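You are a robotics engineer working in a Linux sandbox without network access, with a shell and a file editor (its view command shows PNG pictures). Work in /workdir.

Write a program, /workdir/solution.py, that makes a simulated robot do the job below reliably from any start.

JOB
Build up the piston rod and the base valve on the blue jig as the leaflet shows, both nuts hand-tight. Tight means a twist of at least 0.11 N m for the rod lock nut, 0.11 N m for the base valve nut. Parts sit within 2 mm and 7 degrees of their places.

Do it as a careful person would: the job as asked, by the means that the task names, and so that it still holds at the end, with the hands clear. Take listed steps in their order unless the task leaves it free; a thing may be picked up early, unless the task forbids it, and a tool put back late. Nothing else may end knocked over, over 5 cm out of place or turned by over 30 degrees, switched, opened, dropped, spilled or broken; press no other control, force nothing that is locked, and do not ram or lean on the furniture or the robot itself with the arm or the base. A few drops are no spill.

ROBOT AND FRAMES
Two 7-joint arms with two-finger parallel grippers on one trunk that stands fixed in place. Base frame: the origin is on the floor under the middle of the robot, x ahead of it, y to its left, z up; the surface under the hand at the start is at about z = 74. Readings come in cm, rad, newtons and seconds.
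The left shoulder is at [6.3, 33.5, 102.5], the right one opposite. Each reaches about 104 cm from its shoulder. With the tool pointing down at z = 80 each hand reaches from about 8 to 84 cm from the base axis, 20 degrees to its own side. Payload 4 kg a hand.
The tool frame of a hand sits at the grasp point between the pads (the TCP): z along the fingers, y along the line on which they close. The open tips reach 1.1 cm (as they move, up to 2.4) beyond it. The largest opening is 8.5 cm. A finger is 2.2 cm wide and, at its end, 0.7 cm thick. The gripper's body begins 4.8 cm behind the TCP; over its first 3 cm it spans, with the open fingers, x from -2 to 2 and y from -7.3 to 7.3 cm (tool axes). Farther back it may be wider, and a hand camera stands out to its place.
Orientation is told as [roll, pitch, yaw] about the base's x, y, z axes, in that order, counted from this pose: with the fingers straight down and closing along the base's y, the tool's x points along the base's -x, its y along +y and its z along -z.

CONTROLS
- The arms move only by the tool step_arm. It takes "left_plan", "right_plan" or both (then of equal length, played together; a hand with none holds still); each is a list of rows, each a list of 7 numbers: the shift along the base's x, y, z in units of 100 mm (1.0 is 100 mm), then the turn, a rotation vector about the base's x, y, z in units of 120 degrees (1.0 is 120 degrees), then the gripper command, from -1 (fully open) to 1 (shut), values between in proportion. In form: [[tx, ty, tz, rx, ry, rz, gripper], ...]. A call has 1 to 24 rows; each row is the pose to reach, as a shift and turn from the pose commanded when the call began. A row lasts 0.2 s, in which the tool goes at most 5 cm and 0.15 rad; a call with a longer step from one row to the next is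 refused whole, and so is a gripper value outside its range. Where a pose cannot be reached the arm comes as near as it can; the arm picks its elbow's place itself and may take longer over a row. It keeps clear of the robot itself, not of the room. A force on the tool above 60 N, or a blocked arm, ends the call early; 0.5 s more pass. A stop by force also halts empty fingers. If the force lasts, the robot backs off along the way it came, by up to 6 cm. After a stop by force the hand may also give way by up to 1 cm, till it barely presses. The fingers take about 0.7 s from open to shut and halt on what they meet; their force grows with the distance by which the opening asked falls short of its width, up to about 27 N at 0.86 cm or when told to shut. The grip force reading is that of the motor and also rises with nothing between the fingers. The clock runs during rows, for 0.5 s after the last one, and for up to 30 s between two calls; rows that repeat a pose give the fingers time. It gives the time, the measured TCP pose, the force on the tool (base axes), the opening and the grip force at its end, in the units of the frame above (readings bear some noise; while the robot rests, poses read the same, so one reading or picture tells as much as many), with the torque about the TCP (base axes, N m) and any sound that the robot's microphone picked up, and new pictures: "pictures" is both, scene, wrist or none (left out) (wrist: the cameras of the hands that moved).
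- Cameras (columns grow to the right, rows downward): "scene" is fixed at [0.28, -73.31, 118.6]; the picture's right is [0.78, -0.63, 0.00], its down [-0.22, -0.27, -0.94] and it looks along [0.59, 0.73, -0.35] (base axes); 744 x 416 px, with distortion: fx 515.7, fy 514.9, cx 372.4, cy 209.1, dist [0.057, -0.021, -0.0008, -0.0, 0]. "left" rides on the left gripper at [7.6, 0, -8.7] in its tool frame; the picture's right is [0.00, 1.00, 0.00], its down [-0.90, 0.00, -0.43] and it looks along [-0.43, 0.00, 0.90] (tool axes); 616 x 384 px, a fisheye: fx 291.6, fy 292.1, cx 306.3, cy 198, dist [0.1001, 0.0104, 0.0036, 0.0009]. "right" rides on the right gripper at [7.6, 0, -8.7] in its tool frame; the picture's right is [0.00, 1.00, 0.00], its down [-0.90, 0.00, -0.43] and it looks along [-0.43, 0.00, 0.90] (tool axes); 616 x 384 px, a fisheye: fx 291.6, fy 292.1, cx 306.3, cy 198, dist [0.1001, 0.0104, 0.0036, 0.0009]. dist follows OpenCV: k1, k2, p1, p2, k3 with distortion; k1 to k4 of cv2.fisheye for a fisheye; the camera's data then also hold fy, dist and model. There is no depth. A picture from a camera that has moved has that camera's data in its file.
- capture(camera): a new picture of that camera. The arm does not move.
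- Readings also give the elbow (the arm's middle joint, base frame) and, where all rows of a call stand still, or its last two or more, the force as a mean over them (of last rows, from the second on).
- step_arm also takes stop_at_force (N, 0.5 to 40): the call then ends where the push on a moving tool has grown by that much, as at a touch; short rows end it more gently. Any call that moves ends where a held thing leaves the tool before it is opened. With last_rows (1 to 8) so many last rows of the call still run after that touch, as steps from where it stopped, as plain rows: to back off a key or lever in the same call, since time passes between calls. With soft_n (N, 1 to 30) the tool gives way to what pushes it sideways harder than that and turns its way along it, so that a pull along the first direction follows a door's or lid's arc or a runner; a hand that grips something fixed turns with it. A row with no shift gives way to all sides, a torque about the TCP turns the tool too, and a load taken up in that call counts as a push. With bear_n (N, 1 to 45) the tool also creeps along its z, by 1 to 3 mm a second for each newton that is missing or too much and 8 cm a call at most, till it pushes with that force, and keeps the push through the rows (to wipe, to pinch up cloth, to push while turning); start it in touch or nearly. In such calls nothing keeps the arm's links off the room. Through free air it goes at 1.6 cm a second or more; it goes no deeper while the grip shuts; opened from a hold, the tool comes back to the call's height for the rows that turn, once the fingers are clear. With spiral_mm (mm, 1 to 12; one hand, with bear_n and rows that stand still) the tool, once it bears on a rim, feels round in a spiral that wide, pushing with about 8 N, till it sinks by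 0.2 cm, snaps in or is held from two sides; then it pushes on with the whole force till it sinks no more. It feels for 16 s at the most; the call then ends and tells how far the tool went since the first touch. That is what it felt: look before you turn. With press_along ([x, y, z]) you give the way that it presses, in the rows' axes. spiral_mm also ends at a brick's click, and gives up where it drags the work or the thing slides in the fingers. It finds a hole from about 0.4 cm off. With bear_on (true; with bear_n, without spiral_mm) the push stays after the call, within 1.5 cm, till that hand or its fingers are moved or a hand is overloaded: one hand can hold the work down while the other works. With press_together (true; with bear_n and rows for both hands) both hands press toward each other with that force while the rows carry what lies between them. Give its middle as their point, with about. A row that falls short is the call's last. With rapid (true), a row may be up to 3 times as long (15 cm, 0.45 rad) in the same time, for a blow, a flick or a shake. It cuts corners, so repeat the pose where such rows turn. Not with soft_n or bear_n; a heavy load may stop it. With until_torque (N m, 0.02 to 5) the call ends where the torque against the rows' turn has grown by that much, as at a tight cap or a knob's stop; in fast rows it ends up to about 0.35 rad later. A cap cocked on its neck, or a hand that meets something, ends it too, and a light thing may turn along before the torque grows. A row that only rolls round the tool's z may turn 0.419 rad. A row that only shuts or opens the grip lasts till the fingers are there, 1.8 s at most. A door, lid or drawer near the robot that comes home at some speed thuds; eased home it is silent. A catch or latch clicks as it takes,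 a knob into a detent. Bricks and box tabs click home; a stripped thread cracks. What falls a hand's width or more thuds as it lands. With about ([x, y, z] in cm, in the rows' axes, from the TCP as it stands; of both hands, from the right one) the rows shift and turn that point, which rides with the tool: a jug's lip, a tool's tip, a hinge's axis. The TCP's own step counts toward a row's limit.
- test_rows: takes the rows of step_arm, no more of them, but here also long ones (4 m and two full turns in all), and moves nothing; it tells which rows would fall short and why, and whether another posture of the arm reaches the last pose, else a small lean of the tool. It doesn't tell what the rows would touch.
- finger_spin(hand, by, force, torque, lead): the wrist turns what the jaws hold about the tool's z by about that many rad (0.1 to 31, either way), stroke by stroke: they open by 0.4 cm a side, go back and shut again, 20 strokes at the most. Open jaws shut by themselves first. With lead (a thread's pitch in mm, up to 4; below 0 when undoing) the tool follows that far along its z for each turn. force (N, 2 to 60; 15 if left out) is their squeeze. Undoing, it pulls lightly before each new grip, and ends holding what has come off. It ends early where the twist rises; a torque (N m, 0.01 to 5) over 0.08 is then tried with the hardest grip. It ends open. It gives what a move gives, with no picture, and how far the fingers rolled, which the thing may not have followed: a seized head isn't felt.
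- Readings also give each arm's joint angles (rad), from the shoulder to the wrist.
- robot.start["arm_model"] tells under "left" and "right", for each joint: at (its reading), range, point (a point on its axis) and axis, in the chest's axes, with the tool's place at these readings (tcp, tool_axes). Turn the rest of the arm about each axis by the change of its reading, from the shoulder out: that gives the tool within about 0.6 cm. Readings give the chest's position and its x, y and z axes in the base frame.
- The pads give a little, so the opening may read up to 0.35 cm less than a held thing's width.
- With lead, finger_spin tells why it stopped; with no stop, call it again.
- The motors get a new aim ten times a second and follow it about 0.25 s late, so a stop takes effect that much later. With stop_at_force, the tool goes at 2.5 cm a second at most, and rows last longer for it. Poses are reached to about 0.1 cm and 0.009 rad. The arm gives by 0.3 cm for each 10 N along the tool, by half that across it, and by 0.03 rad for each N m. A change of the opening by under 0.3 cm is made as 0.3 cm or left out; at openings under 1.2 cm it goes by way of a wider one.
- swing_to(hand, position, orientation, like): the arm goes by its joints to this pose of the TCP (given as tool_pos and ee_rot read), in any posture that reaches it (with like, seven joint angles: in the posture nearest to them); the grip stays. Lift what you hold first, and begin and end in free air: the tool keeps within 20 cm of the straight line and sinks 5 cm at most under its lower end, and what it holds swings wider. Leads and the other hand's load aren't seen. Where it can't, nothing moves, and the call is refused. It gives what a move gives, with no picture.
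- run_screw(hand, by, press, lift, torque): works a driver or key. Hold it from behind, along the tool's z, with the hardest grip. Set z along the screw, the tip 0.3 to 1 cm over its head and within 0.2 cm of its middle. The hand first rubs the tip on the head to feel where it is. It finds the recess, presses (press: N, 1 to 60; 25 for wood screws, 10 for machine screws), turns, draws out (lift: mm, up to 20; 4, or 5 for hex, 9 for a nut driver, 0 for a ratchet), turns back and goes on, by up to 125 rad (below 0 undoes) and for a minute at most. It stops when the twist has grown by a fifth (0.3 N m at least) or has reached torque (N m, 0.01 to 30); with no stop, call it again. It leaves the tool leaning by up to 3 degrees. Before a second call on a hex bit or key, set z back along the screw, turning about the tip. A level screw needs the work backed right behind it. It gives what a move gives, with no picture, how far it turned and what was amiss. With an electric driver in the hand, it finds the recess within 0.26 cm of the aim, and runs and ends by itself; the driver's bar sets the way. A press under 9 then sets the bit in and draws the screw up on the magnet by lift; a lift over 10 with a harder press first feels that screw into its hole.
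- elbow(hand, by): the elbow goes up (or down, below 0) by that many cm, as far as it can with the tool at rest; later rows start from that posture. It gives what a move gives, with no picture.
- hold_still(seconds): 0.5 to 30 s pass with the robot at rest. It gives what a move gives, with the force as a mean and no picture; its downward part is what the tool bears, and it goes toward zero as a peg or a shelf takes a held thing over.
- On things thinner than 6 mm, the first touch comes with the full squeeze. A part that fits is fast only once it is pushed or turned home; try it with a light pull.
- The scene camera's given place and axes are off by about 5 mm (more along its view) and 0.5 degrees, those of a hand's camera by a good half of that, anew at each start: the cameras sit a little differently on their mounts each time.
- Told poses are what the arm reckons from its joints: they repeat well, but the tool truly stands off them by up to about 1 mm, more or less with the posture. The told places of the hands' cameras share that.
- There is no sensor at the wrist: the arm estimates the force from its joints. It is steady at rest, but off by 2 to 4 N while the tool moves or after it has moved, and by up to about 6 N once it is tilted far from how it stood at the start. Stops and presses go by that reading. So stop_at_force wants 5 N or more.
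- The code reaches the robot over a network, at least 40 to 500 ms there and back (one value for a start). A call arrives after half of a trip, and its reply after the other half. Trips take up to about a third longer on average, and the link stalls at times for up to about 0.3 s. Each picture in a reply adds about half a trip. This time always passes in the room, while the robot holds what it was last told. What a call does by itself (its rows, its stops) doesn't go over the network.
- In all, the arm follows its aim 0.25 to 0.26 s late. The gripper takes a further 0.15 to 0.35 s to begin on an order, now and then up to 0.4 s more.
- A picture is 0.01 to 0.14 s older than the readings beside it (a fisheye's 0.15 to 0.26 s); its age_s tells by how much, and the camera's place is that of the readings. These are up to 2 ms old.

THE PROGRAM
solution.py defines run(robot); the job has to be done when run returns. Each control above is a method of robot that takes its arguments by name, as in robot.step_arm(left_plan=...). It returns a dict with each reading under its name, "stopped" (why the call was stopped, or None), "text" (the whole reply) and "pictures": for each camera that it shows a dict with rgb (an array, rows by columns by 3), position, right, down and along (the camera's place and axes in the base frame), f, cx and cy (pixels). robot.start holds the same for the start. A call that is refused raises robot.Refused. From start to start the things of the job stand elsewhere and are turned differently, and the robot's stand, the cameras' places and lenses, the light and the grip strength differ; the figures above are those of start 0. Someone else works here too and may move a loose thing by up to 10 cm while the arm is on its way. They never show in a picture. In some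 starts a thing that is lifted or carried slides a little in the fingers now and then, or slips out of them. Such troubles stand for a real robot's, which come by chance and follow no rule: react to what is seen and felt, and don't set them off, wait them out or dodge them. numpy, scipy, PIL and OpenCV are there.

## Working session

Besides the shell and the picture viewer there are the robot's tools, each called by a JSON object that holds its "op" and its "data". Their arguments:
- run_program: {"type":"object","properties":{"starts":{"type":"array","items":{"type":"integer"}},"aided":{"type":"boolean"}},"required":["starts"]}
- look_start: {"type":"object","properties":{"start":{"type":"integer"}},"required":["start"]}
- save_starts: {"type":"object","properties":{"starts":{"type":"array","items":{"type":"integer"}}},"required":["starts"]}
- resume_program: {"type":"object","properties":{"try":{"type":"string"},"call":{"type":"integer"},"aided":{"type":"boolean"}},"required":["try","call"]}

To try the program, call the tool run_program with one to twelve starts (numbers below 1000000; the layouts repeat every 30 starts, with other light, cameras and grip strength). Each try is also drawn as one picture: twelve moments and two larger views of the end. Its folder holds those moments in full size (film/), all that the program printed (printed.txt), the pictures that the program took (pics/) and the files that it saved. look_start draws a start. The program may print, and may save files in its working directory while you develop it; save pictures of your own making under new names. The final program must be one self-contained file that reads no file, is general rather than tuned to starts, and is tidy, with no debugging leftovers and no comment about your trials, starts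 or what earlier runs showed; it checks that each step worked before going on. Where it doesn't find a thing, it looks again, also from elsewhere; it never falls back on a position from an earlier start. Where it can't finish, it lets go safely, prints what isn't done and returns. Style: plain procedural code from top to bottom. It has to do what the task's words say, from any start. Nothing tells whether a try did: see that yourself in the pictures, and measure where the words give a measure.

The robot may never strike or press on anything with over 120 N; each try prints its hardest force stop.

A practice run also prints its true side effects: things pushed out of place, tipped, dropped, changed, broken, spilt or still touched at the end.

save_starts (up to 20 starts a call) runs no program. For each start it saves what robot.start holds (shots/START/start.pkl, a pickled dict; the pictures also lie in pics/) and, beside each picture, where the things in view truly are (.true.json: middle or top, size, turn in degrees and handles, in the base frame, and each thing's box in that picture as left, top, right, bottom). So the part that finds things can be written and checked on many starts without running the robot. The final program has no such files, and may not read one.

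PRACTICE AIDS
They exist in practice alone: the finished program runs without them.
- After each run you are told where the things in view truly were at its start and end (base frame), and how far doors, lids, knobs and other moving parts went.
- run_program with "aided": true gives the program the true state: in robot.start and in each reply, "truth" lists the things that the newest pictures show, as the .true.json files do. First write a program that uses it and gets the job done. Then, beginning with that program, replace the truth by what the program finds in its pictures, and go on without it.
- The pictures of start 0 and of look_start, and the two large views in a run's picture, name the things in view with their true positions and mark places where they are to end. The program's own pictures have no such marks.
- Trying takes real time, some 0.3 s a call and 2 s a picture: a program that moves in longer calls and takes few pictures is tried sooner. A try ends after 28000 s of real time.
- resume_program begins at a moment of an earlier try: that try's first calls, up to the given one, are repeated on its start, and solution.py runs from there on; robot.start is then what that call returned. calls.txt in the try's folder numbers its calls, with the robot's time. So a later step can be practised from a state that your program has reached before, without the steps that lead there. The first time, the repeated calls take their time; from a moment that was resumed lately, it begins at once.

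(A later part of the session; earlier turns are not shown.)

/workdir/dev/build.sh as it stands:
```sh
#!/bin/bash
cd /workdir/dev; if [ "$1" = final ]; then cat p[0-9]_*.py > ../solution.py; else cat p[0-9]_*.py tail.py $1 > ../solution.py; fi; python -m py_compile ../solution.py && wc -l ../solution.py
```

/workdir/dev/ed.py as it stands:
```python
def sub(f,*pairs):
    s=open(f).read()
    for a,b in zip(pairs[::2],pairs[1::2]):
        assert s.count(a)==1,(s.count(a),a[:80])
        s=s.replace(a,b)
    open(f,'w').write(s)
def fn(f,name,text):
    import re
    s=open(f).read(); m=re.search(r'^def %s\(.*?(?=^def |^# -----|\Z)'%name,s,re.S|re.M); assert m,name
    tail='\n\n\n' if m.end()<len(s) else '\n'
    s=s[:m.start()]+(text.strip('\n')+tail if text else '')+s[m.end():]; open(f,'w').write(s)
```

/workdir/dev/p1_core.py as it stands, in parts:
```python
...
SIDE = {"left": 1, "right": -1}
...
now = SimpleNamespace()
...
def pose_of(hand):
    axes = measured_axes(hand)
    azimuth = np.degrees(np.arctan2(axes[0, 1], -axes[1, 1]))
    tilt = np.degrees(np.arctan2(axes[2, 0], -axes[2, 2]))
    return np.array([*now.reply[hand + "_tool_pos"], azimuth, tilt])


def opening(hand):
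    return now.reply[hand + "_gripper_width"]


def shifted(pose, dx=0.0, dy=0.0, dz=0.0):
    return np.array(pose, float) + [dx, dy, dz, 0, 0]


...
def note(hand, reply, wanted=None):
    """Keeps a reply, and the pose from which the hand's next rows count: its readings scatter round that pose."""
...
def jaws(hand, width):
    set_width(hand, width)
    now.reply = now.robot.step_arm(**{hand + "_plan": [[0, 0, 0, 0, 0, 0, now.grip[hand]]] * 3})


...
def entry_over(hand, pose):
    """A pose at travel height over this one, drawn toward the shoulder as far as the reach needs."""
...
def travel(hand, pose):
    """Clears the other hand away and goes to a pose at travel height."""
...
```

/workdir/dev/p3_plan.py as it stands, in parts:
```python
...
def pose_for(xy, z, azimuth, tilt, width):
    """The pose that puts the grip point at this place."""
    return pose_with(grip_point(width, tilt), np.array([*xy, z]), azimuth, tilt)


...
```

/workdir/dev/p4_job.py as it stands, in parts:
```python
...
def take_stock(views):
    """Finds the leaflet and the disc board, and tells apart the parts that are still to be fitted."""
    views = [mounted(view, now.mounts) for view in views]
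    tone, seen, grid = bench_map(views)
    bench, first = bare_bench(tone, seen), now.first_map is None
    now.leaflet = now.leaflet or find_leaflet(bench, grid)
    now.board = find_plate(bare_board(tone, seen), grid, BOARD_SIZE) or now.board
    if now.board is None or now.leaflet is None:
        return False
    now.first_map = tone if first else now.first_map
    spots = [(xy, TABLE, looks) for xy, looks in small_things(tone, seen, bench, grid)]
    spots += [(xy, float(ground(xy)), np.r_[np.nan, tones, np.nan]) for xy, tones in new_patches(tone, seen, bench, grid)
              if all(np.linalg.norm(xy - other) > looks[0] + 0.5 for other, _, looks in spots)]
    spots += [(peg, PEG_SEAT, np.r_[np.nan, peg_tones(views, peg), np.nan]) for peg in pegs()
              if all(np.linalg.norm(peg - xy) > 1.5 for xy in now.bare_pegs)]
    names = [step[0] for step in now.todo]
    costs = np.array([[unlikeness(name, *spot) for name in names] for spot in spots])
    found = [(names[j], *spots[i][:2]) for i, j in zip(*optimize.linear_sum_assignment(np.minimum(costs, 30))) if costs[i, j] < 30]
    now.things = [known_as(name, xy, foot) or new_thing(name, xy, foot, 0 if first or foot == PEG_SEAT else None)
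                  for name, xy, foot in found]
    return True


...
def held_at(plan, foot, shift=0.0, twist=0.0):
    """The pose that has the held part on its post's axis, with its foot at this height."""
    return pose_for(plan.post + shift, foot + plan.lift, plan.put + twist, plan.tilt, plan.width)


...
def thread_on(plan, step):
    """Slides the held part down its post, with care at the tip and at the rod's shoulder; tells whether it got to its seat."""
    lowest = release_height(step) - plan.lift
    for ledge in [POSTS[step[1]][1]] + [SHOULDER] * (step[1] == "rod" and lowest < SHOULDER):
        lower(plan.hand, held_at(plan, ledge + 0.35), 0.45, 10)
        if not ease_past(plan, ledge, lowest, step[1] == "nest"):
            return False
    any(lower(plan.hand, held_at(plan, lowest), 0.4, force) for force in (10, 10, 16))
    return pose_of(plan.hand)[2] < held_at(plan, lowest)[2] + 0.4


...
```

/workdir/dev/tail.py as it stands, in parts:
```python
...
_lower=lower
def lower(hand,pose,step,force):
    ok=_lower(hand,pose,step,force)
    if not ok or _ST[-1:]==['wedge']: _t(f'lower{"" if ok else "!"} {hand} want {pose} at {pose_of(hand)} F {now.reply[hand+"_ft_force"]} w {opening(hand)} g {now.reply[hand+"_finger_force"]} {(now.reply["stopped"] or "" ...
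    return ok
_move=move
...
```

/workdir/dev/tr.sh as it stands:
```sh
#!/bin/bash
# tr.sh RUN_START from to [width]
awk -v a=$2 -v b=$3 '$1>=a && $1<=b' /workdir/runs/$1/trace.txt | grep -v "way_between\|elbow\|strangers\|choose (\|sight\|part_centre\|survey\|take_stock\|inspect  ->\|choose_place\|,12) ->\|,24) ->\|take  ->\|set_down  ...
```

{"op": "run_program", "data": {"starts": [382,383,384,385,386,387,388,389,391,392,405,406], "aided": true}}

```text
start 382: the program ran to its end; ended at 1629 s after 793 calls; force stops 0; side effects: none; picture: runs/041_start382/film.png
truly, at the start (base frame, cm): foam buffer middle [56.2, -0.3, 75.3], turned 28.0 degrees; striker cap middle [91.9, 28.7, 74.5], turned -83.0 degrees; rod seal middle [49.6, 3.3, 74.4], turned 107.0 degrees; guide bush middle [69.6, 37.5, 75.0], turned 149.0 degrees; rebound bumper middle [44.1, 28.6, 74.5], turned 57.0 degrees; top-out spring middle [83.7, 18.4, 75.3], turned 9.0 degrees; spring collar middle [79.5, 9.7, 74.4], turned 75.0 degrees; stop plate middle [71.1, -30.2, 76.1], turned -59.0 degrees; small valve disc middle [65.4, -20.6, 76.0], turned -59.0 degrees; large valve disc middle [70.2, -17.7, 76.0], turned -59.0 degrees; banded piston middle [50.0, -6.8, 74.7], turned 35.0 degrees; large valve disc middle [73.1, -22.6, 76.0], turned -59.0 degrees; small valve disc middle [68.3, -25.4, 76.0], turned -59.0 degrees; spacer sleeve middle [52.2, -20.5, 74.5], turned 63.0 degrees; valve body middle [73.9, -38.7, 74.5], turned 71.0 degrees; large valve disc middle [75.9, -27.4, 76.0], turned -59.0 degrees
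truly, at the end (base frame, cm): foam buffer middle [65.0, 2.5, 79.5], turned 28.0 degrees; striker cap middle [65.0, 2.5, 81.3], turned -108.0 degrees; rod seal middle [65.0, 2.5, 82.2], turned 87.0 degrees; guide bush middle [65.0, 2.5, 83.7], turned 120.0 degrees; rebound bumper middle [65.0, 2.5, 85.2], turned 26.0 degrees; top-out spring middle [65.0, 2.6, 86.9], turned -13.0 degrees; spring collar middle [65.0, 2.5, 88.6], turned 66.0 degrees; stop plate middle [65.0, 2.5, 89.9], turned -46.0 degrees; banded piston middle [65.0, 2.5, 91.4], turned 45.0 degrees; large valve disc middle [65.0, 2.5, 92.3], turned -44.0 degrees; small valve disc middle [65.0, 2.5, 92.6], turned -60.0 degrees; spacer sleeve middle [65.0, 2.5, 93.2], turned 109.0 degrees; valve body middle [65.0, -7.5, 78.9], turned 86.0 degrees; large valve disc middle [65.0, -7.5, 79.6], turned -94.0 degrees; cone spring middle [65.0, -7.6, 80.3], turned -45.0 degrees; valve bolt middle [65.0, -7.5, 79.7], turned 145.0 degrees
All parts are fitted and both nuts are tight.

start 383: the program ran to its end; ended at 1594 s after 811 calls; force stops 0; side effects: none; picture: runs/041_start383/film.png
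truly, at the start (base frame, cm): foam buffer middle [51.8, 10.3, 75.3], turned 149.0 degrees; striker cap middle [78.5, 25.3, 74.5], turned 70.0 degrees; rod seal middle [54.4, 42.1, 74.4], turned 117.0 degrees; guide bush middle [52.8, 28.5, 75.0], turned -175.0 degrees; rebound bumper middle [72.6, -2.9, 74.5], turned -121.0 degrees; top-out spring middle [67.7, -1.0, 75.3], turned 90.0 degrees; spring collar middle [71.0, 12.3, 74.4], turned -18.0 degrees; stop plate middle [66.2, -33.4, 76.1], turned -92.0 degrees; small valve disc middle [66.7, -22.2, 76.0], turned -92.0 degrees; large valve disc middle [72.2, -22.4, 76.0], turned -92.0 degrees; banded piston middle [75.6, 3.6, 74.7], turned 79.0 degrees; large valve disc middle [72.0, -28.0, 76.0], turned -92.0 degrees; small valve disc middle [66.4, -27.8, 76.0], turned -92.0 degrees; spacer sleeve middle [44.9, -9.1, 74.5], turned -137.0 degrees; valve body middle [62.5, -41.9, 74.5], turned 178.0 degrees; large valve disc middle [71.8, -33.6, 76.0], turned -92.0 degrees
truly, at the end (base frame, cm): foam buffer middle [60.0, 2.5, 79.5], turned 180.0 degrees; striker cap middle [60.0, 2.6, 81.3], turned 46.0 degrees; rod seal middle [60.0, 2.6, 82.2], turned 117.0 degrees; guide bush middle [60.0, 2.5, 83.7], turned 126.0 degrees; rebound bumper middle [60.0, 2.5, 85.2], turned -103.0 degrees; top-out spring middle [60.0, 2.5, 86.9], turned 61.0 degrees; spring collar middle [60.0, 2.5, 88.6], turned -22.0 degrees; stop plate middle [60.0, 2.5, 89.9], turned -75.0 degrees; large valve disc middle [60.0, -7.5, 79.6], turned -77.0 degrees; banded piston middle [60.0, 2.5, 91.4], turned 74.0 degrees; large valve disc middle [59.9, 2.5, 92.3], turned -79.0 degrees; spacer sleeve middle [60.0, 2.5, 93.2], turned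 -120.0 degrees; valve body middle [60.0, -7.5, 78.9], turned -141.0 degrees; cone spring middle [60.0, -7.5, 80.3], turned 161.0 degrees; valve bolt middle [60.0, -7.5, 79.7], turned 146.0 degrees; rod lock nut middle [60.0, 2.5, 94.3], turned -18.0 degrees
All parts are fitted and both nuts are tight.

start 384: the program ran to its end; ended at 1816 s after 951 calls; force stops 0; side effects: none; picture: runs/041_start384/film.png
truly, at the start (base frame, cm): foam buffer middle [50.0, 14.4, 75.3], turned -174.0 degrees; striker cap middle [86.9, 42.4, 74.5], turned -10.0 degrees; rod seal middle [85.8, 20.0, 74.4], turned 13.0 degrees; guide bush middle [65.7, 26.5, 75.0], turned -26.0 degrees; rebound bumper middle [70.4, 36.0, 74.5], turned 137.0 degrees; top-out spring middle [78.2, 28.9, 75.3], turned 83.0 degrees; spring collar middle [55.9, 39.6, 74.4], turned 94.0 degrees; stop plate middle [68.3, -21.7, 76.1], turned -95.0 degrees; small valve disc middle [69.3, -10.5, 76.0], turned -95.0 degrees; large valve disc middle [74.9, -11.0, 76.0], turned -95.0 degrees; banded piston middle [77.9, 4.9, 74.7], turned 110.0 degrees; large valve disc middle [74.4, -16.6, 76.0], turned -95.0 degrees; small valve disc middle [68.8, -16.1, 76.0], turned -95.0 degrees; spacer sleeve middle [58.9, -32.6, 74.5], turned 84.0 degrees; valve body middle [54.1, 2.2, 74.5], turned -35.0 degrees; large valve disc middle [73.9, -22.2, 76.0], turned -95.0 degrees
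truly, at the end (base frame, cm): foam buffer middle [65.0, 12.5, 79.5], turned 178.0 degrees; striker cap middle [65.0, 12.5, 81.3], turned -36.0 degrees; rod seal middle [65.0, 12.5, 82.2], turned 30.0 degrees; guide bush middle [65.0, 12.6, 83.7], turned -35.0 degrees; rebound bumper middle [65.0, 12.6, 85.2], turned 115.0 degrees; top-out spring middle [65.0, 12.6, 86.9], turned 61.0 degrees; spring collar middle [65.0, 12.6, 88.6], turned 103.0 degrees; stop plate middle [65.0, 12.5, 89.9], turned -59.0 degrees; banded piston middle [65.0, 12.6, 91.4], turned 175.0 degrees; large valve disc middle [65.0, 12.6, 92.3], turned -65.0 degrees; spacer sleeve middle [65.1, 12.6, 93.2], turned 114.0 degrees; valve body middle [65.0, 2.5, 78.9], turned -16.0 degrees; large valve disc middle [65.0, 2.6, 79.6], turned -25.0 degrees; cone spring middle [64.9, 2.6, 80.3], turned 3.0 degrees; valve bolt middle [65.0, 2.5, 79.7], turned 150.0 degrees; rod lock nut middle [65.0, 12.5, 94.3], turned -67.0 degrees
All parts are fitted and both nuts are tight.

start 385: the program ran to its end; ended at 1884 s after 833 calls; force stops 0; side effects: none; picture: runs/041_start385/film.png
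truly, at the start (base frame, cm): foam buffer middle [59.4, 31.5, 75.3], turned 109.0 degrees; striker cap middle [72.1, 26.7, 74.5], turned -105.0 degrees; rod seal middle [37.0, 12.7, 74.4], turned 60.0 degrees; guide bush middle [50.8, 35.8, 75.0], turned 146.0 degrees; rebound bumper middle [43.0, 16.8, 74.5], turned -93.0 degrees; top-out spring middle [63.0, 39.9, 75.3], turned -94.0 degrees; spring collar middle [73.3, 41.2, 74.4], turned 32.0 degrees; stop plate middle [61.6, -33.4, 76.1], turned -91.0 degrees; small valve disc middle [61.7, -22.2, 76.0], turned -91.0 degrees; large valve disc middle [67.3, -22.3, 76.0], turned -91.0 degrees; banded piston middle [56.8, -12.1, 74.7], turned 25.0 degrees; large valve disc middle [67.2, -27.9, 76.0], turned -91.0 degrees; small valve disc middle [61.6, -27.8, 76.0], turned -91.0 degrees; spacer sleeve middle [50.5, 6.2, 74.5], turned -15.0 degrees; valve body middle [49.5, -12.1, 74.5], turned 91.0 degrees; large valve disc middle [67.2, -33.5, 76.0], turned -91.0 degrees
truly, at the end (base frame, cm): foam buffer middle [60.0, 7.5, 79.5], turned 58.0 degrees; striker cap middle [60.0, 7.6, 81.3], turned -125.0 degrees; rod seal middle [60.0, 7.5, 82.2], turned 58.0 degrees; guide bush middle [60.0, 7.5, 83.7], turned 125.0 degrees; rebound bumper middle [60.0, 7.5, 85.2], turned -101.0 degrees; top-out spring middle [60.1, 7.5, 86.9], turned -134.0 degrees; spring collar middle [60.0, 7.5, 88.6], turned -10.0 degrees; stop plate middle [60.0, 7.5, 89.9], turned -61.0 degrees; large valve disc middle [60.0, -2.5, 79.6], turned -55.0 degrees; banded piston middle [60.0, 7.6, 91.4], turned 24.0 degrees; large valve disc middle [60.0, 7.6, 92.3], turned -66.0 degrees; spacer sleeve middle [60.0, 7.6, 93.2], turned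 -17.0 degrees; valve body middle [60.0, -2.5, 78.9], turned 128.0 degrees; cone spring middle [60.0, -2.4, 80.3], turned 178.0 degrees; valve bolt middle [60.0, -2.5, 79.7], turned -154.0 degrees; rod lock nut middle [60.0, 7.5, 94.3], turned -84.0 degrees
All parts are fitted and both nuts are tight.

start 386: the program ran to its end; ended at 1562 s after 860 calls; force stops 0; side effects: none; picture: runs/041_start386/film.png
truly, at the start (base frame, cm): foam buffer middle [61.9, 33.5, 75.3], turned 79.0 degrees; striker cap middle [69.8, -1.7, 74.5], turned -97.0 degrees; rod seal middle [66.3, 10.6, 74.4], turned -34.0 degrees; guide bush middle [83.7, 10.6, 75.0], turned -36.0 degrees; rebound bumper middle [47.1, -11.6, 74.5], turned 129.0 degrees; top-out spring middle [73.5, 29.5, 75.3], turned -129.0 degrees; spring collar middle [39.4, 9.2, 74.4], turned 17.0 degrees; stop plate middle [60.6, -38.7, 76.1], turned -120.0 degrees; small valve disc middle [66.1, -29.0, 76.0], turned -120.0 degrees; large valve disc middle [71.0, -31.8, 76.0], turned -120.0 degrees; banded piston middle [73.6, -14.8, 74.7], turned -168.0 degrees; large valve disc middle [68.2, -36.6, 76.0], turned -120.0 degrees; small valve disc middle [63.4, -33.9, 76.0], turned -120.0 degrees; spacer sleeve middle [38.8, -22.8, 74.5], turned -112.0 degrees; valve body middle [50.6, -46.6, 74.5], turned 68.0 degrees; large valve disc middle [65.4, -41.5, 76.0], turned -120.0 degrees
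truly, at the end (base frame, cm): foam buffer middle [60.1, -2.5, 79.5], turned 61.0 degrees; striker cap middle [60.0, -2.5, 81.3], turned -46.0 degrees; rod seal middle [60.0, -2.5, 82.2], turned -45.0 degrees; guide bush middle [60.0, -2.5, 83.7], turned -45.0 degrees; rebound bumper middle [60.0, -2.5, 85.2], turned 167.0 degrees; top-out spring middle [60.0, -2.4, 86.9], turned -162.0 degrees; spring collar middle [60.0, -2.5, 88.6], turned 51.0 degrees; stop plate middle [60.0, -2.5, 89.9], turned -71.0 degrees; small valve disc middle [60.0, -2.5, 92.6], turned -107.0 degrees; large valve disc middle [60.0, -12.5, 79.6], turned -141.0 degrees; banded piston middle [60.0, -2.5, 91.4], turned -137.0 degrees; large valve disc middle [60.0, -2.5, 92.3], turned -105.0 degrees; spacer sleeve middle [60.0, -2.5, 93.2], turned -81.0 degrees; valve body middle [60.0, -12.5, 78.9], turned 41.0 degrees; cone spring middle [60.0, -12.5, 80.3], turned -105.0 degrees; valve bolt middle [60.0, -12.5, 79.7], turned -95.0 degrees
All parts are fitted and both nuts are tight.

start 387: the program ran to its end; ended at 1704 s after 875 calls; force stops 0; side effects: none; picture: runs/041_start387/film.png
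truly, at the start (base frame, cm): foam buffer middle [56.0, 27.8, 75.3], turned -159.0 degrees; striker cap middle [55.6, -10.6, 74.5], turned 94.0 degrees; rod seal middle [52.7, -19.8, 74.4], turned -148.0 degrees; guide bush middle [53.2, 4.3, 75.0], turned -52.0 degrees; rebound bumper middle [76.1, -1.0, 74.5], turned -11.0 degrees; top-out spring middle [79.2, -11.7, 75.3], turned 74.0 degrees; spring collar middle [66.2, 8.3, 74.4], turned -96.0 degrees; stop plate middle [71.6, -37.9, 76.1], turned -79.0 degrees; small valve disc middle [69.3, -26.9, 76.0], turned -79.0 degrees; large valve disc middle [74.8, -25.8, 76.0], turned -79.0 degrees; banded piston middle [42.1, -21.7, 74.7], turned -108.0 degrees; large valve disc middle [75.9, -31.3, 76.0], turned -79.0 degrees; small valve disc middle [70.4, -32.4, 76.0], turned -79.0 degrees; spacer sleeve middle [53.7, -42.6, 74.5], turned 136.0 degrees; valve body middle [73.2, -49.5, 74.5], turned -77.0 degrees; large valve disc middle [77.0, -36.8, 76.0], turned -79.0 degrees
truly, at the end (base frame, cm): foam buffer middle [65.0, -7.5, 79.5], turned 176.0 degrees; striker cap middle [65.0, -7.6, 81.3], turned 86.0 degrees; rod seal middle [65.0, -7.5, 82.2], turned -116.0 degrees; guide bush middle [65.0, -7.5, 83.7], turned -73.0 degrees; rebound bumper middle [64.9, -7.5, 85.2], turned -1.0 degrees; top-out spring middle [65.1, -7.5, 86.9], turned 90.0 degrees; spring collar middle [65.0, -7.5, 88.6], turned -105.0 degrees; stop plate middle [65.0, -7.5, 89.9], turned -64.0 degrees; banded piston middle [65.0, -7.5, 91.4], turned -27.0 degrees; large valve disc middle [65.0, -17.5, 79.6], turned -79.0 degrees; small valve disc middle [65.0, -7.4, 92.6], turned -61.0 degrees; spacer sleeve middle [65.0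, -7.5, 93.2], turned 123.0 degrees; valve body middle [65.0, -17.5, 78.9], turned -60.0 degrees; large valve disc middle [65.0, -7.5, 92.3], turned -87.0 degrees; cone spring middle [65.0, -17.4, 80.3], turned -134.0 degrees; valve bolt middle [65.0, -17.5, 79.7], turned -150.0 degrees
All parts are fitted and both nuts are tight.

start 388: the program ran to its end; ended at 1590 s after 828 calls; force stops 0; side effects: none; picture: runs/041_start388/film.png
truly, at the start (base frame, cm): foam buffer middle [44.1, 16.0, 75.3], turned 28.0 degrees; striker cap middle [77.7, 33.4, 74.5], turned -118.0 degrees; rod seal middle [71.4, 26.1, 74.4], turned 44.0 degrees; guide bush middle [72.0, 45.7, 75.0], turned -26.0 degrees; rebound bumper middle [71.8, 17.8, 74.5], turned -14.0 degrees; top-out spring middle [67.9, 7.6, 75.3], turned 127.0 degrees; spring collar middle [37.9, 35.4, 74.4], turned -115.0 degrees; stop plate middle [59.7, -20.3, 76.1], turned -89.0 degrees; small valve disc middle [59.4, -9.1, 76.0], turned -89.0 degrees; large valve disc middle [65.0, -8.9, 76.0], turned -89.0 degrees; banded piston middle [57.5, -30.3, 74.7], turned -58.0 degrees; large valve disc middle [65.1, -14.5, 76.0], turned -89.0 degrees; small valve disc middle [59.5, -14.7, 76.0], turned -89.0 degrees; spacer sleeve middle [50.4, -2.1, 74.5], turned -143.0 degrees; valve body middle [63.8, -0.8, 74.5], turned 177.0 degrees; large valve disc middle [65.3, -20.1, 76.0], turned -89.0 degrees
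truly, at the end (base frame, cm): foam buffer middle [60.1, 17.5, 79.5], turned 32.0 degrees; striker cap middle [60.0, 17.5, 81.3], turned -131.0 degrees; rod seal middle [59.9, 17.5, 82.2], turned 32.0 degrees; guide bush middle [60.0, 17.5, 83.7], turned -57.0 degrees; rebound bumper middle [60.0, 17.5, 85.2], turned 35.0 degrees; top-out spring middle [59.9, 17.5, 86.9], turned 110.0 degrees; spring collar middle [60.0, 17.5, 88.6], turned -133.0 degrees; stop plate middle [60.0, 17.5, 89.9], turned -73.0 degrees; large valve disc middle [60.0, 7.5, 79.6], turned -51.0 degrees; banded piston middle [60.0, 17.5, 91.4], turned 8.0 degrees; large valve disc middle [59.9, 17.5, 92.3], turned -68.0 degrees; small valve disc middle [60.0, 17.5, 90.3], turned -67.0 degrees; spacer sleeve middle [59.9, 17.5, 93.2], turned -103.0 degrees; valve body middle [60.0, 7.5, 78.9], turned 126.0 degrees; large valve disc middle [60.0, 17.5, 90.6], turned -76.0 degrees; cone spring middle [60.1, 7.6, 80.3], turned 75.0 degrees
All parts are fitted and both nuts are tight.

start 389: the program ran to its end; ended at 1826 s after 830 calls; force stops 0; side effects: none; picture: runs/041_start389/film.png
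truly, at the start (base frame, cm): foam buffer middle [45.3, 25.9, 75.3], turned 18.0 degrees; striker cap middle [45.8, -3.4, 74.5], turned -92.0 degrees; rod seal middle [56.6, 14.4, 74.4], turned -166.0 degrees; guide bush middle [71.0, -5.7, 75.0], turned 66.0 degrees; rebound bumper middle [49.4, 13.0, 74.5], turned -172.0 degrees; top-out spring middle [39.8, -3.6, 75.3], turned -25.0 degrees; spring collar middle [64.9, 30.2, 74.4], turned -106.0 degrees; stop plate middle [66.4, -33.0, 76.1], turned -68.0 degrees; small valve disc middle [62.2, -22.6, 76.0], turned -68.0 degrees; large valve disc middle [67.4, -20.5, 76.0], turned -68.0 degrees; banded piston middle [48.9, -40.2, 74.7], turned -2.0 degrees; large valve disc middle [69.5, -25.7, 76.0], turned -68.0 degrees; small valve disc middle [64.3, -27.8, 76.0], turned -68.0 degrees; spacer sleeve middle [45.9, -9.5, 74.5], turned -89.0 degrees; valve body middle [49.3, -17.4, 74.5], turned 45.0 degrees; large valve disc middle [71.6, -30.9, 76.0], turned -68.0 degrees
truly, at the end (base frame, cm): foam buffer middle [60.0, -2.5, 79.5], turned -8.0 degrees; striker cap middle [60.0, -2.5, 81.3], turned -104.0 degrees; rod seal middle [60.0, -2.5, 82.2], turned 165.0 degrees; guide bush middle [60.0, -2.4, 83.7], turned 25.0 degrees; rebound bumper middle [60.0, -2.5, 85.2], turned 166.0 degrees; top-out spring middle [60.1, -2.5, 86.9], turned -45.0 degrees; spring collar middle [60.0, -2.5, 88.6], turned -134.0 degrees; stop plate middle [60.0, -2.5, 89.9], turned -59.0 degrees; valve body middle [60.0, -12.5, 78.9], turned -20.0 degrees; large valve disc middle [60.1, -12.4, 79.6], turned -92.0 degrees; cone spring middle [60.0, -12.4, 80.3], turned 124.0 degrees; valve bolt middle [60.0, -12.5, 79.7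], turned -35.0 degrees; rod lock nut middle [60.0, -2.5, 94.3], turned -13.0 degrees; base valve nut middle [60.0, -12.5, 81.4], turned 108.0 degrees
All parts are fitted and both nuts are tight.

start 391: the program ran to its end; ended at 1810 s after 877 calls; force stops 0; side effects: none; picture: runs/041_start391/film.png
truly, at the start (base frame, cm): foam buffer middle [53.7, 16.3, 75.3], turned -178.0 degrees; striker cap middle [69.1, 5.3, 74.5], turned -122.0 degrees; rod seal middle [46.0, -0.7, 74.4], turned 19.0 degrees; guide bush middle [45.7, 23.2, 75.0], turned 108.0 degrees; rebound bumper middle [36.4, -4.4, 74.5], turned -50.0 degrees; top-out spring middle [84.2, 12.0, 75.3], turned 169.0 degrees; spring collar middle [76.3, 13.8, 74.4], turned -9.0 degrees; stop plate middle [66.8, -40.1, 76.1], turned -78.0 degrees; small valve disc middle [64.5, -29.1, 76.0], turned -78.0 degrees; large valve disc middle [70.0, -28.0, 76.0], turned -78.0 degrees; banded piston middle [40.1, -32.8, 74.7], turned -122.0 degrees; large valve disc middle [71.1, -33.5, 76.0], turned -78.0 degrees; small valve disc middle [65.6, -34.6, 76.0], turned -78.0 degrees; spacer sleeve middle [54.9, -18.9, 74.5], turned -78.0 degrees; valve body middle [49.6, -17.4, 74.5], turned 163.0 degrees; large valve disc middle [72.2, -39.0, 76.0], turned -78.0 degrees
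truly, at the end (base frame, cm): foam buffer middle [65.0, -7.5, 79.5], turned 138.0 degrees; striker cap middle [65.0, -7.5, 81.3], turned -135.0 degrees; rod seal middle [65.0, -7.5, 82.2], turned -2.0 degrees; guide bush middle [65.0, -7.5, 83.7], turned 74.0 degrees; rebound bumper middle [65.0, -7.5, 85.2], turned -74.0 degrees; top-out spring middle [64.9, -7.5, 86.9], turned 163.0 degrees; spring collar middle [64.9, -7.5, 88.6], turned -28.0 degrees; stop plate middle [65.0, -7.5, 89.9], turned -88.0 degrees; large valve disc middle [65.1, -7.5, 90.6], turned -56.0 degrees; banded piston middle [65.0, -7.5, 91.4], turned -93.0 degrees; large valve disc middle [65.0, -7.6, 92.3], turned -56.0 degrees; spacer sleeve middle [65.0, -7.6, 93.2], turned -38.0 degrees; valve body middle [65.0, -17.5, 78.9], turned 110.0 degrees; large valve disc middle [65.0, -17.5, 79.6], turned -80.0 degrees; cone spring middle [65.1, -17.4, 80.3], turned -117.0 degrees; valve bolt middle [65.0, -17.5, 79.7], turned 86.0 degrees
All parts are fitted and both nuts are tight.

start 392: the program ran to its end; ended at 1521 s after 808 calls; force stops 0; side effects: none; picture: runs/041_start392/film.png
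truly, at the start (base frame, cm): foam buffer middle [59.0, 8.0, 75.3], turned -158.0 degrees; striker cap middle [52.0, -0.7, 74.5], turned 99.0 degrees; rod seal middle [73.5, 13.7, 74.4], turned 48.0 degrees; guide bush middle [50.5, 16.6, 75.0], turned -27.0 degrees; rebound bumper middle [57.9, 13.5, 74.5], turned 106.0 degrees; top-out spring middle [92.8, 8.2, 75.3], turned -95.0 degrees; spring collar middle [74.1, -7.8, 74.4], turned -157.0 degrees; stop plate middle [70.6, -34.4, 76.1], turned -80.0 degrees; small valve disc middle [68.6, -23.4, 76.0], turned -80.0 degrees; large valve disc middle [74.1, -22.4, 76.0], turned -80.0 degrees; banded piston middle [67.4, -44.7, 74.7], turned -58.0 degrees; large valve disc middle [75.1, -27.9, 76.0], turned -80.0 degrees; small valve disc middle [69.6, -28.9, 76.0], turned -80.0 degrees; spacer sleeve middle [56.3, -33.3, 74.5], turned 12.0 degrees; valve body middle [59.7, -21.8, 74.5], turned 66.0 degrees; large valve disc middle [76.1, -33.4, 76.0], turned -80.0 degrees
truly, at the end (base frame, cm): foam buffer middle [65.0, -2.5, 79.5], turned -134.0 degrees; striker cap middle [64.9, -2.5, 81.3], turned 90.0 degrees; rod seal middle [65.0, -2.5, 82.2], turned 37.0 degrees; guide bush middle [65.0, -2.4, 83.7], turned -77.0 degrees; rebound bumper middle [65.0, -2.4, 85.2], turned 114.0 degrees; top-out spring middle [65.0, -2.4, 86.9], turned -97.0 degrees; spring collar middle [65.0, -2.5, 88.6], turned -177.0 degrees; stop plate middle [65.0, -2.5, 89.9], turned -53.0 degrees; banded piston middle [65.0, -2.5, 91.4], turned -16.0 degrees; large valve disc middle [65.0, -2.4, 92.3], turned -46.0 degrees; spacer sleeve middle [65.0, -2.4, 93.2], turned 77.0 degrees; valve body middle [65.0, -12.5, 78.9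], turned 39.0 degrees; large valve disc middle [65.0, -12.5, 79.6], turned -62.0 degrees; cone spring middle [65.0, -12.4, 80.3], turned -141.0 degrees; valve bolt middle [65.0, -12.5, 79.7], turned 145.0 degrees; rod lock nut middle [65.0, -2.5, 94.3], turned -124.0 degrees
All parts are fitted and both nuts are tight.

start 405: the program ran to its end; ended at 1592 s after 855 calls; force stops 0; side effects: none; picture: runs/041_start405/film.png
truly, at the start (base frame, cm): foam buffer middle [51.3, 12.7, 75.3], turned -31.0 degrees; striker cap middle [77.9, 15.1, 74.5], turned 0.0 degrees; rod seal middle [61.1, 16.4, 74.4], turned -126.0 degrees; guide bush middle [77.0, -18.1, 75.0], turned 178.0 degrees; rebound bumper middle [44.6, -11.4, 74.5], turned -38.0 degrees; top-out spring middle [56.9, -11.8, 75.3], turned -83.0 degrees; spring collar middle [83.1, 25.3, 74.4], turned 103.0 degrees; stop plate middle [68.2, -38.9, 76.1], turned -108.0 degrees; small valve disc middle [71.6, -28.2, 76.0], turned -108.0 degrees; large valve disc middle [76.9, -29.9, 76.0], turned -108.0 degrees; banded piston middle [64.9, 2.1, 74.7], turned -87.0 degrees; large valve disc middle [75.2, -35.2, 76.0], turned -108.0 degrees; small valve disc middle [69.9, -33.5, 76.0], turned -108.0 degrees; spacer sleeve middle [59.6, -36.3, 74.5], turned -27.0 degrees; valve body middle [52.4, -21.0, 74.5], turned -90.0 degrees; large valve disc middle [73.5, -40.5, 76.0], turned -108.0 degrees
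truly, at the end (base frame, cm): foam buffer middle [65.0, -7.5, 79.5], turned -58.0 degrees; striker cap middle [65.0, -7.5, 81.3], turned -17.0 degrees; rod seal middle [65.0, -7.4, 82.2], turned -133.0 degrees; guide bush middle [65.0, -7.5, 83.7], turned -174.0 degrees; rebound bumper middle [65.0, -7.5, 85.2], turned -12.0 degrees; top-out spring middle [65.0, -7.6, 86.9], turned -60.0 degrees; spring collar middle [65.0, -7.5, 88.6], turned 83.0 degrees; stop plate middle [65.0, -7.5, 89.9], turned -92.0 degrees; large valve disc middle [65.1, -17.5, 79.6], turned -64.0 degrees; banded piston middle [65.0, -7.5, 91.4], turned -31.0 degrees; large valve disc middle [64.9, -7.5, 92.3], turned -90.0 degrees; spacer sleeve middle [64.9, -7.5, 93.2], turned 3.0 degrees; valve body middle [65.0, -17.5, 78.9], turned -132.0 degrees; large valve disc middle [65.0, -7.5, 90.6], turned -88.0 degrees; cone spring middle [65.1, -17.5, 80.3], turned 3.0 degrees; valve bolt middle [65.0, -17.5, 79.7], turned -34.0 degrees
All parts are fitted and both nuts are tight.

start 406: the program ran to its end; ended at 1539 s after 853 calls; force stops 0; side effects: none; picture: runs/041_start406/film.png
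truly, at the start (base frame, cm): foam buffer middle [73.5, 4.1, 75.3], turned 135.0 degrees; striker cap middle [77.8, 26.6, 74.5], turned 165.0 degrees; rod seal middle [52.2, -12.5, 74.4], turned -22.0 degrees; guide bush middle [61.6, 14.2, 75.0], turned -121.0 degrees; rebound bumper middle [77.5, -16.5, 74.5], turned 45.0 degrees; top-out spring middle [43.6, 3.2, 75.3], turned -5.0 degrees; spring collar middle [45.8, -11.5, 74.4], turned 4.0 degrees; stop plate middle [67.3, -41.9, 76.1], turned -90.0 degrees; small valve disc middle [67.3, -30.8, 76.0], turned -90.0 degrees; large valve disc middle [72.9, -30.7, 76.0], turned -90.0 degrees; banded piston middle [72.8, -10.1, 74.7], turned 88.0 degrees; large valve disc middle [72.9, -36.3, 76.0], turned -90.0 degrees; small valve disc middle [67.3, -36.4, 76.0], turned -90.0 degrees; spacer sleeve middle [78.9, -22.8, 74.5], turned 158.0 degrees; valve body middle [44.3, -41.7, 74.5], turned 115.0 degrees; large valve disc middle [72.9, -41.9, 76.0], turned -90.0 degrees
truly, at the end (base frame, cm): foam buffer middle [64.9, -7.5, 79.5], turned 117.0 degrees; striker cap middle [65.0, -7.5, 81.3], turned 141.0 degrees; rod seal middle [65.0, -7.4, 82.2], turned -14.0 degrees; guide bush middle [65.0, -7.4, 83.7], turned -134.0 degrees; rebound bumper middle [65.0, -7.5, 85.2], turned 50.0 degrees; top-out spring middle [65.0, -7.4, 86.9], turned 5.0 degrees; spring collar middle [65.0, -7.4, 88.6], turned 22.0 degrees; stop plate middle [65.0, -7.4, 89.9], turned -59.0 degrees; small valve disc middle [65.0, -7.5, 90.3], turned -60.0 degrees; large valve disc middle [65.0, -7.4, 90.6], turned -57.0 degrees; banded piston middle [65.0, -7.5, 91.4], turned 35.0 degrees; large valve disc middle [65.1, -17.5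, 79.6], turned -35.0 degrees; spacer sleeve middle [65.0, -7.5, 93.2], turned -174.0 degrees; valve body middle [65.1, -17.5, 78.9], turned 175.0 degrees; large valve disc middle [65.0, -7.5, 92.3], turned 5.0 degrees; cone spring middle [65.1, -17.6, 80.3], turned -117.0 degrees
All parts are fitted and both nuts are tight.
```

```bash
cd /workdir/dev; cp p?_*.py bak4/; python an2.py 041
```

```text
382 
383 
384 piston@298 SLIP S I(67,0,2) SLIP g! I(67,-0,1) | large@398 SLIP S | large@703 I(58,2,2)
385 buffer@52 I(56,37,1) I(56,37,4)
386 collar@205 SLIP S I(48,2,0)
387 piston@295 SLIP S I(52,-16,1) SLIP g! I(52,-16,2)
388 large@277 on! d
389 nut@385 I(51,-8,10)
391 collar@205 g! I(76,21,180) I(76,21,180)
392 
405 cap@83 I(84,14,3) I(84,14,7)
406 large@321 SLIP g! | large@621 I(73,-36,148)
```

```bash
cd /workdir/dev; for d in ../runs/04[01]_*; do echo -n "${d: -3}:$(grep -o ' g [0-9.]*' $d/trace.txt | sort -k2 -n | tail -1) "; done; echo; ./tr.sh 041_start388 277 330 190 | head -50; ./tr.sh 041_start385 52 110 190 | head -24
```

```text
360: g 42.6 363: g 33.2 364: g 29.5 365: g 27.9 368: g 20.0 373: g 32.9 374: g 38.1 375: g 35.0 376: g 34.9 378: g 27.1 380: g 34.7 381: g 43.7 382: g 22.5 383: g 36.8 384: g 38.3 385: g 38.0 386: g 26.5 387: g 41.7 388: g 41.6 389: g 38.5 391: g 41.1 392: g 23.5 405: g 28.6 406: g 36.2 
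 277 571.4 put_on -> True
 277 571.4 fit -> True
 277 571.4 >fit ((large disc,rod,16.40))
 277 571.4 >take (<large disc [ 65.1 -20.15] right t38 20/40 >)
 280 585.9 face_share (view,large disc,[ 65.2 -20.11],75.90) -> 1.00
 280 585.9 >grasp (<large disc [ 65.2 -20.11] right t38 20/40 >,[ 64.63 -20.32 82.07 20. 38. ],[ 64.63 -20.32 78.07 20. 38. ])
 284 593.4 holds (<large disc [ 65.2 -20.11] right t38 20/40 >) -> True
 286 596.8 holds (<large disc [ 65.2 -20.11] right t38 20/40 >) -> True
 286 596.8 grasp -> True
 286 596.8 >put_on (<large disc [ 65.2 -20.11] right t38 20/40 >,(large disc,rod,16.40))
 287 601.2 carry (<large disc [ 65.2 -20.11] right t38 20/40 >,[54.76 13.23 98.37 40.04 38. ]) -> True
 287 601.2 holds (<large disc [ 65.2 -20.11] right t38 20/40 >) -> True
 288 602.1 offset_in_hand (<large disc [ 65.2 -20.11] right t38 20/40 >) -> [0.11 0.02]
 289 603.8 >thread_on (<large disc [ 65.2 -20.11] right t38 20/40 >,(large disc,rod,16.40))
 292 609.8 lower! right want [59.24 17.07 95.97 40.04 38. ] at [59.43 17.09 96.12 39.78 38.33] F [3.2, 0.3, 1.2] w 2.63 g 36.1 stopped in row 14 (right hand): the force on the tool changed b
 292 609.8 ease_past (<large disc [ 65.2 -20.11] right t38 20/40 >,94.50,91.05,False) -> True
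 293 612.0 thread_on -> False
 293 612.0 holds (<large disc [ 65.2 -20.11] right t38 20/40 >) -> True
 295 615.8 >set_down (<large disc [ 65.2 -20.11] right t38 20/40 >)
 296 619.8 carry (<large disc [ 65.2 -20.11] right t38 20/40 >,[41.54 15.61 81.63 40.29 38. ]) -> True
 296 619.8 holds (<large disc [ 65.2 -20.11] right t38 20/40 >) -> True
 300 630.9 put_on -> False
 300 630.9 >take (<large disc [42. 16.] right t38 50/40 >)
 303 638.6 face_share (view,large disc,[42.03 16.03],74.00) -> 1.00
 303 638.6 >grasp (<large disc [42.03 16.03] right t38 50/40 >,[41.64 15.56 82.07 50. 38. ],[41.64 15.56 76.57 50. 38. ])
 307 650.7 holds (<large disc [42.03 16.03] right t38 50/40 >) -> True
 309 654.0 holds (<large disc [42.03 16.03] right t38 50/40 >) -> True
 309 654.0 grasp -> True
 309 654.0 >put_on (<large disc [42.03 16.03] right t38 50/40 >,(large disc,rod,16.40))
 310 657.0 carry (<large disc [42.03 16.03] right t38 50/40 >,[54.76 13.23 98.37 40.04 38. ]) -> True
 310 657.0 holds (<large disc [42.03 16.03] right t38 50/40 >) -> True
 311 657.9 offset_in_hand (<large disc [42.03 16.03] right t38 50/40 >) -> [ 0.1 -0.01]
 312 659.8 >thread_on (<large disc [42.03 16.03] right t38 50/40 >,(large disc,rod,16.40))
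 315 665.5 lower! right want [59.25 17.1 96.37 40.04 38. ] at [59.3 17.1 97.01 39.9 38.27] F [0.7, -3.1, 2.9] w 2.59 g 41.6 stopped in row 14 (right hand): the force on the tool changed by a
 317 669.7 ease_past (<large disc [42.03 16.03] right t38 50/40 >,94.50,90.65,False) -> True
 318 672.0 thread_on -> True
 318 672.0 holds (<large disc [42.03 16.03] right t38 50/40 >) -> True
 321 676.3 face_share (view,large disc,[59.82 17.48],90.40) -> 0.90
 322 678.4 put_on -> True
 322 678.4 fit -> True
 322 678.4 >fit ((banded piston,rod,16.65))
 322 678.4 >take (<banded piston [ 57.52 -30.45] right t38 -30/40 >)
 325 687.6 face_share (view,banded piston,[ 57.47 -30.26],74.00) -> 1.00
 325 687.6 >grasp (<banded piston [ 57.47 -30.26] right t38 -30/40 >,[ 56.96 -29.97 82.03 -30. 38. ],[ 56.96 -29.97 76.68 -30. 38. ])
 329 695.9 holds (<banded piston [ 57.47 -30.26] right t38 -30/40 >) -> True
 52 126.9 fit_mounts () -> (dict,([60.01 3.04],89.91))
 52 126.9 stock rod seal[36.91 12.64] rebound bumper[42.97 16.85] valve body[ 49.49 -12.14] spacer sleeve[50.48 6.21] guide bush[50.76 35.84] base valve nut[52.08 -3.73] rod lock nut[55.69 2
 52 126.9 >fit ((foam buffer,rod,4.20))
 60 144.0 >take (<foam buffer [59.41 31.64] left t38 -30/-30 >)
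 64 153.7 face_share (view,foam buffer,[58.72 31.42],74.00) -> 0.00
 65 156.9 >inspect (<foam buffer [58.72 31.42] foot 74.0 lean None to 0>)
 77 187.5 fit_outline (,foam buffer,[58.72 31.42],(([36.91 12.64],1.90,74.90),([42.97 16.85],1.35,75.00),([ 49.49 -12.14],1.90,75.10),([50.48 6.21],1.00,75.00),([50.76 35.84],2.20,76.00),([5
 77 187.5 truth 
 77 187.5 >inspect (<foam buffer [56.05 37.26] foot 74.0 lean None to -143>)
 89 219.7 fit_outline (,foam buffer,[56.05 37.26],(([36.91 12.64],1.90,74.90),([42.97 16.85],1.35,75.00),([ 49.49 -12.14],1.90,75.10),([50.48 6.21],1.00,75.00),([50.76 35.84],2.20,76.00),([5
 89 219.7 truth foam buffer [56.0, 37.3, 75.3] yaw 108.0 tilt 0
 89 219.7 >take (<foam buffer [56.1 37.28] left t38 20/-30 >)
 92 232.7 >grasp (<foam buffer [56.05 37.33] left t38 20/-30 >,[55.51 37.14 82.02 20. 38. ],[55.51 37.14 76.72 20. 38. ])
 96 243.3 holds (<foam buffer [56.05 37.33] left t38 20/-30 >) -> True
 98 247.2 holds (<foam buffer [56.05 37.33] left t38 20/-30 >) -> True
 98 247.2 grasp -> True
 98 247.2 >put_on (<foam buffer [56.05 37.33] left t38 20/-30 >,(foam buffer,rod,4.20))
 99 251.5 carry (<foam buffer [56.05 37.33] left t38 20/-30 >,[ 54.39 10.69 98.52 -30.09 38. ]) -> True
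 99 251.5 holds (<foam buffer [56.05 37.33] left t38 20/-30 >) -> True
 100 252.7 offset_in_hand (<foam buffer [56.05 37.33] left t38 20/-30 >) -> [ 0.03 -0.03]
 101 255.0 >thread_on (<foam buffer [56.05 37.33] left t38 20/-30 >,(foam buffer,rod,4.20))
 104 261.3 ease_past (<foam buffer [56.05 37.33] left t38 20/-30 >,94.50,82.30,False) -> True
 107 269.4 ease_past (<foam buffer [56.05 37.33] left t38 20/-30 >,89.60,82.30,False) -> True
 108 273.8 thread_on -> True
```

```bash
cd /workdir/dev; grep "screw_on\|sight (.*nut" ../runs/040_start368/trace.txt | sed 's/  */ /g' | cut -c1-200; tail -2 ../runs/040_start368/calls.txt; cat > x11.py <<'EOF'

# experiment: twist needed to turn each finished nut on, and the nut's true turn
def _yaw(hand,name):
    r=now.robot.step_arm(**{hand+"_plan":[[0,0,0,0,0,0,now.grip[hand]]]},pictures='wrist')
    t=[t for t in (r.get('truth') or []) if t['name']==name]
    return t[0]['yaw'] if t else None
def run(robot):
    now.robot, now.aim = robot, {}
    for hand in SIDE: note(hand, robot.start)
    now.grip={'left':-1.0,'right':-1.0}
    for name,h,xy,az,foot in NUTS:
        p=pose_for(np.array(xy),foot+0.2,az,0,1.7)
        _ok=travel(h,entry_over(h,shifted(p,dz=4))); _move(h,shifted(p,dz=3),width=2.9,hold=2); _lower(h,p,0.2,8)
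        jaws(h,0); best=None
        for d in range(-30,30,6):
            jaws(h,2.9); _move(h,p+[0,0,0,d,0],hold=1); jaws(h,0)
            if best is None or opening(h)<best[0]: best=(opening(h),d)
        jaws(h,2.9); q=p+[0,0,0,best[1],0]; ref=[]
        for closed in (0,1):
            _move(h,q,hold=1)
            if closed: jaws(h,0)
            out=[]
            for k in range(0,13):
                _move(h,q-[0,0,0,2.5*k,0],hold=3); T=now.reply[h+'_wrist_torque'][2]
                if not closed: ref.append(T)
                else: out.append(f'{2.5*k}:{T-ref[k]:.2f}/w{opening(h):.2f}/y{_yaw(h,name)}')
        print(name,best,'g',now.reply[h+'_finger_force'],' '.join(out),flush=True)
        jaws(h,2.9); _move(h,shifted(pose_of(h),dz=4)); print('after',_yaw(h,name))
EOF
```

```text
 381 819.8 sight (left,(rod lock nut,rod,19.70),-29.85,0) -> [60.17 -2.42]
 386 829.2 sight (left,(rod lock nut,rod,19.70),-29.85,0) -> [60.17 -2.42]
 398 853.9 >screw_on (<rod lock nut [68.8 26.4] left t0 -27/-30 post [60.14 -2.48]>,(rod lock nut,rod,19.70))
 523 1054.4 screw_on -> True
 732 1485.7 sight (right,(base valve nut,bolt,6.90),0.15,0) -> [ 60.1 -12.44]
 751 1541.5 sight (right,(base valve nut,bolt,6.90),0.15,0) -> [ 60.1 -12.44]
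 755 1556.9 sight (right,(base valve nut,bolt,6.90),0.15,0) -> [ 60.1 -12.44]
 767 1580.2 >screw_on (<base valve nut [42. -3.99] right t0 58/0 post [ 60.1 -12.48]>,(base valve nut,bolt,6.90))
 898 1790.9 screw_on -> True
902 1799.4 s step_arm
903 1804.8 s swing_to
```

```bash
cd /workdir/dev; cat >> x11.py <<'EOF'
NUTS=[('rod lock nut','left',[60.14,-2.48],-30,93.7),('base valve nut','right',[60.1,-12.48],0,80.95)]
EOF
cat > /tmp/ed1.py <<'EOF'
import sys; sys.path.insert(0,'/workdir/dev')
from ed import *
sub('p4_job.py','''    any(lower(plan.hand, held_at(plan, lowest), 0.4, force) for force in (10, 10, 16))
    return pose_of(plan.hand)[2] < held_at(plan, lowest)[2] + 0.4
''','''    for force in (10, 10, 16):
        lower(plan.hand, held_at(plan, lowest), 0.4, force)
        if pose_of(plan.hand)[2] < held_at(plan, lowest)[2] + 0.4:
            return True
    return False
''','''for name in names] for spot in spots])
''','''for name in names] for spot in spots]).reshape(-1, len(names))
''')
EOF
python /tmp/ed1.py; ./build.sh x11.py
```

```text
1527 ../solution.py
```

{"op": "resume_program", "data": {"try": "040_start368", "call": 903, "aided": true}}

```text
start 368: the program ran to its end; ended at 2053 s after 162 calls; force stops 0; side effects: none; picture: runs/042_start368/film.png
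truly, at the start (base frame, cm): foam buffer middle [74.6, 27.7, 75.3], turned 84.0 degrees; striker cap middle [43.7, -4.6, 74.5], turned -76.0 degrees; rod seal middle [51.4, 13.8, 74.4], turned -6.0 degrees; guide bush middle [72.3, 34.7, 75.0], turned -90.0 degrees; rebound bumper middle [47.3, -11.3, 74.5], turned 69.0 degrees; top-out spring middle [68.5, 6.5, 75.3], turned -89.0 degrees; spring collar middle [40.0, 23.8, 74.4], turned 35.0 degrees; stop plate middle [67.6, -36.3, 76.1], turned -85.0 degrees; small valve disc middle [66.7, -25.1, 76.0], turned -85.0 degrees; large valve disc middle [72.3, -24.6, 76.0], turned -85.0 degrees; banded piston middle [47.4, 5.4, 74.7], turned -83.0 degrees; large valve disc middle [72.7, -30.2, 76.0], turned -85.0 degrees; small valve disc middle [67.2, -30.7, 76.0], turned -85.0 degrees; spacer sleeve middle [69.2, -10.2, 74.5], turned 129.0 degrees; valve body middle [72.3, -1.8, 74.5], turned 131.0 degrees; large valve disc middle [73.2, -35.8, 76.0], turned -85.0 degrees
truly, at the end (base frame, cm): foam buffer middle [60.0, -2.4, 79.5], turned 9.0 degrees; striker cap middle [60.0, -2.5, 81.3], turned -86.0 degrees; rod seal middle [60.0, -2.5, 82.2], turned -18.0 degrees; guide bush middle [60.1, -2.5, 83.7], turned -120.0 degrees; rebound bumper middle [60.0, -2.4, 85.2], turned 92.0 degrees; top-out spring middle [60.1, -2.4, 86.9], turned -88.0 degrees; spring collar middle [60.0, -2.5, 88.6], turned 14.0 degrees; stop plate middle [60.0, -2.5, 89.9], turned -69.0 degrees; large valve disc middle [60.0, -2.5, 90.6], turned -46.0 degrees; banded piston middle [60.0, -2.5, 91.4], turned -45.0 degrees; large valve disc middle [60.0, -2.4, 92.3], turned -56.0 degrees; small valve disc middle [60.0, -2.4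, 92.6], turned -61.0 degrees; spacer sleeve middle [60.0, -2.4, 93.2], turned 116.0 degrees; valve body middle [60.0, -12.5, 78.9], turned 66.0 degrees; large valve disc middle [60.0, -12.5, 79.6], turned -106.0 degrees; cone spring middle [60.0, -12.5, 80.3], turned 6.0 degrees
rod lock nut (1.73, 0) g 20.7 0.0:0.02/w1.67/yNone 2.5:0.20/w1.73/yNone 5.0:0.26/w1.76/yNone 7.5:0.25/w1.76/yNone 10.0:0.15/w1.81/yNone 12.5:0.12/w1.84/yNone 15.0:0.19/w1.84/yNone 17.5:0.08/w1.89/yNone 20.0:0.14/w1.89/yNone 22.5:0.07/w1.92/yNone 25.0:0.07/w1.92/yNone 27.5:-0.02/w1.97/yNone 30.0:-0.02/w1.97/yNone
after None
base valve nut (1.67, -12) g 20.3 0.0:-0.08/w1.73/yNone 2.5:-0.07/w1.73/yNone 5.0:0.11/w1.73/yNone 7.5:0.06/w1.73/yNone 10.0:0.07/w1.73/yNone 12.5:0.09/w1.67/yNone 15.0:0.09/w1.73/yNone 17.5:0.15/w1.73/yNone 20.0:0.04/w1.76/yNone 22.5:0.04/w1.76/yNone 25.0:-0.09/w1.81/yNone 27.5:0.07/w1.84/yNone 30.0:0.13/w1.84/yNone
after None
```

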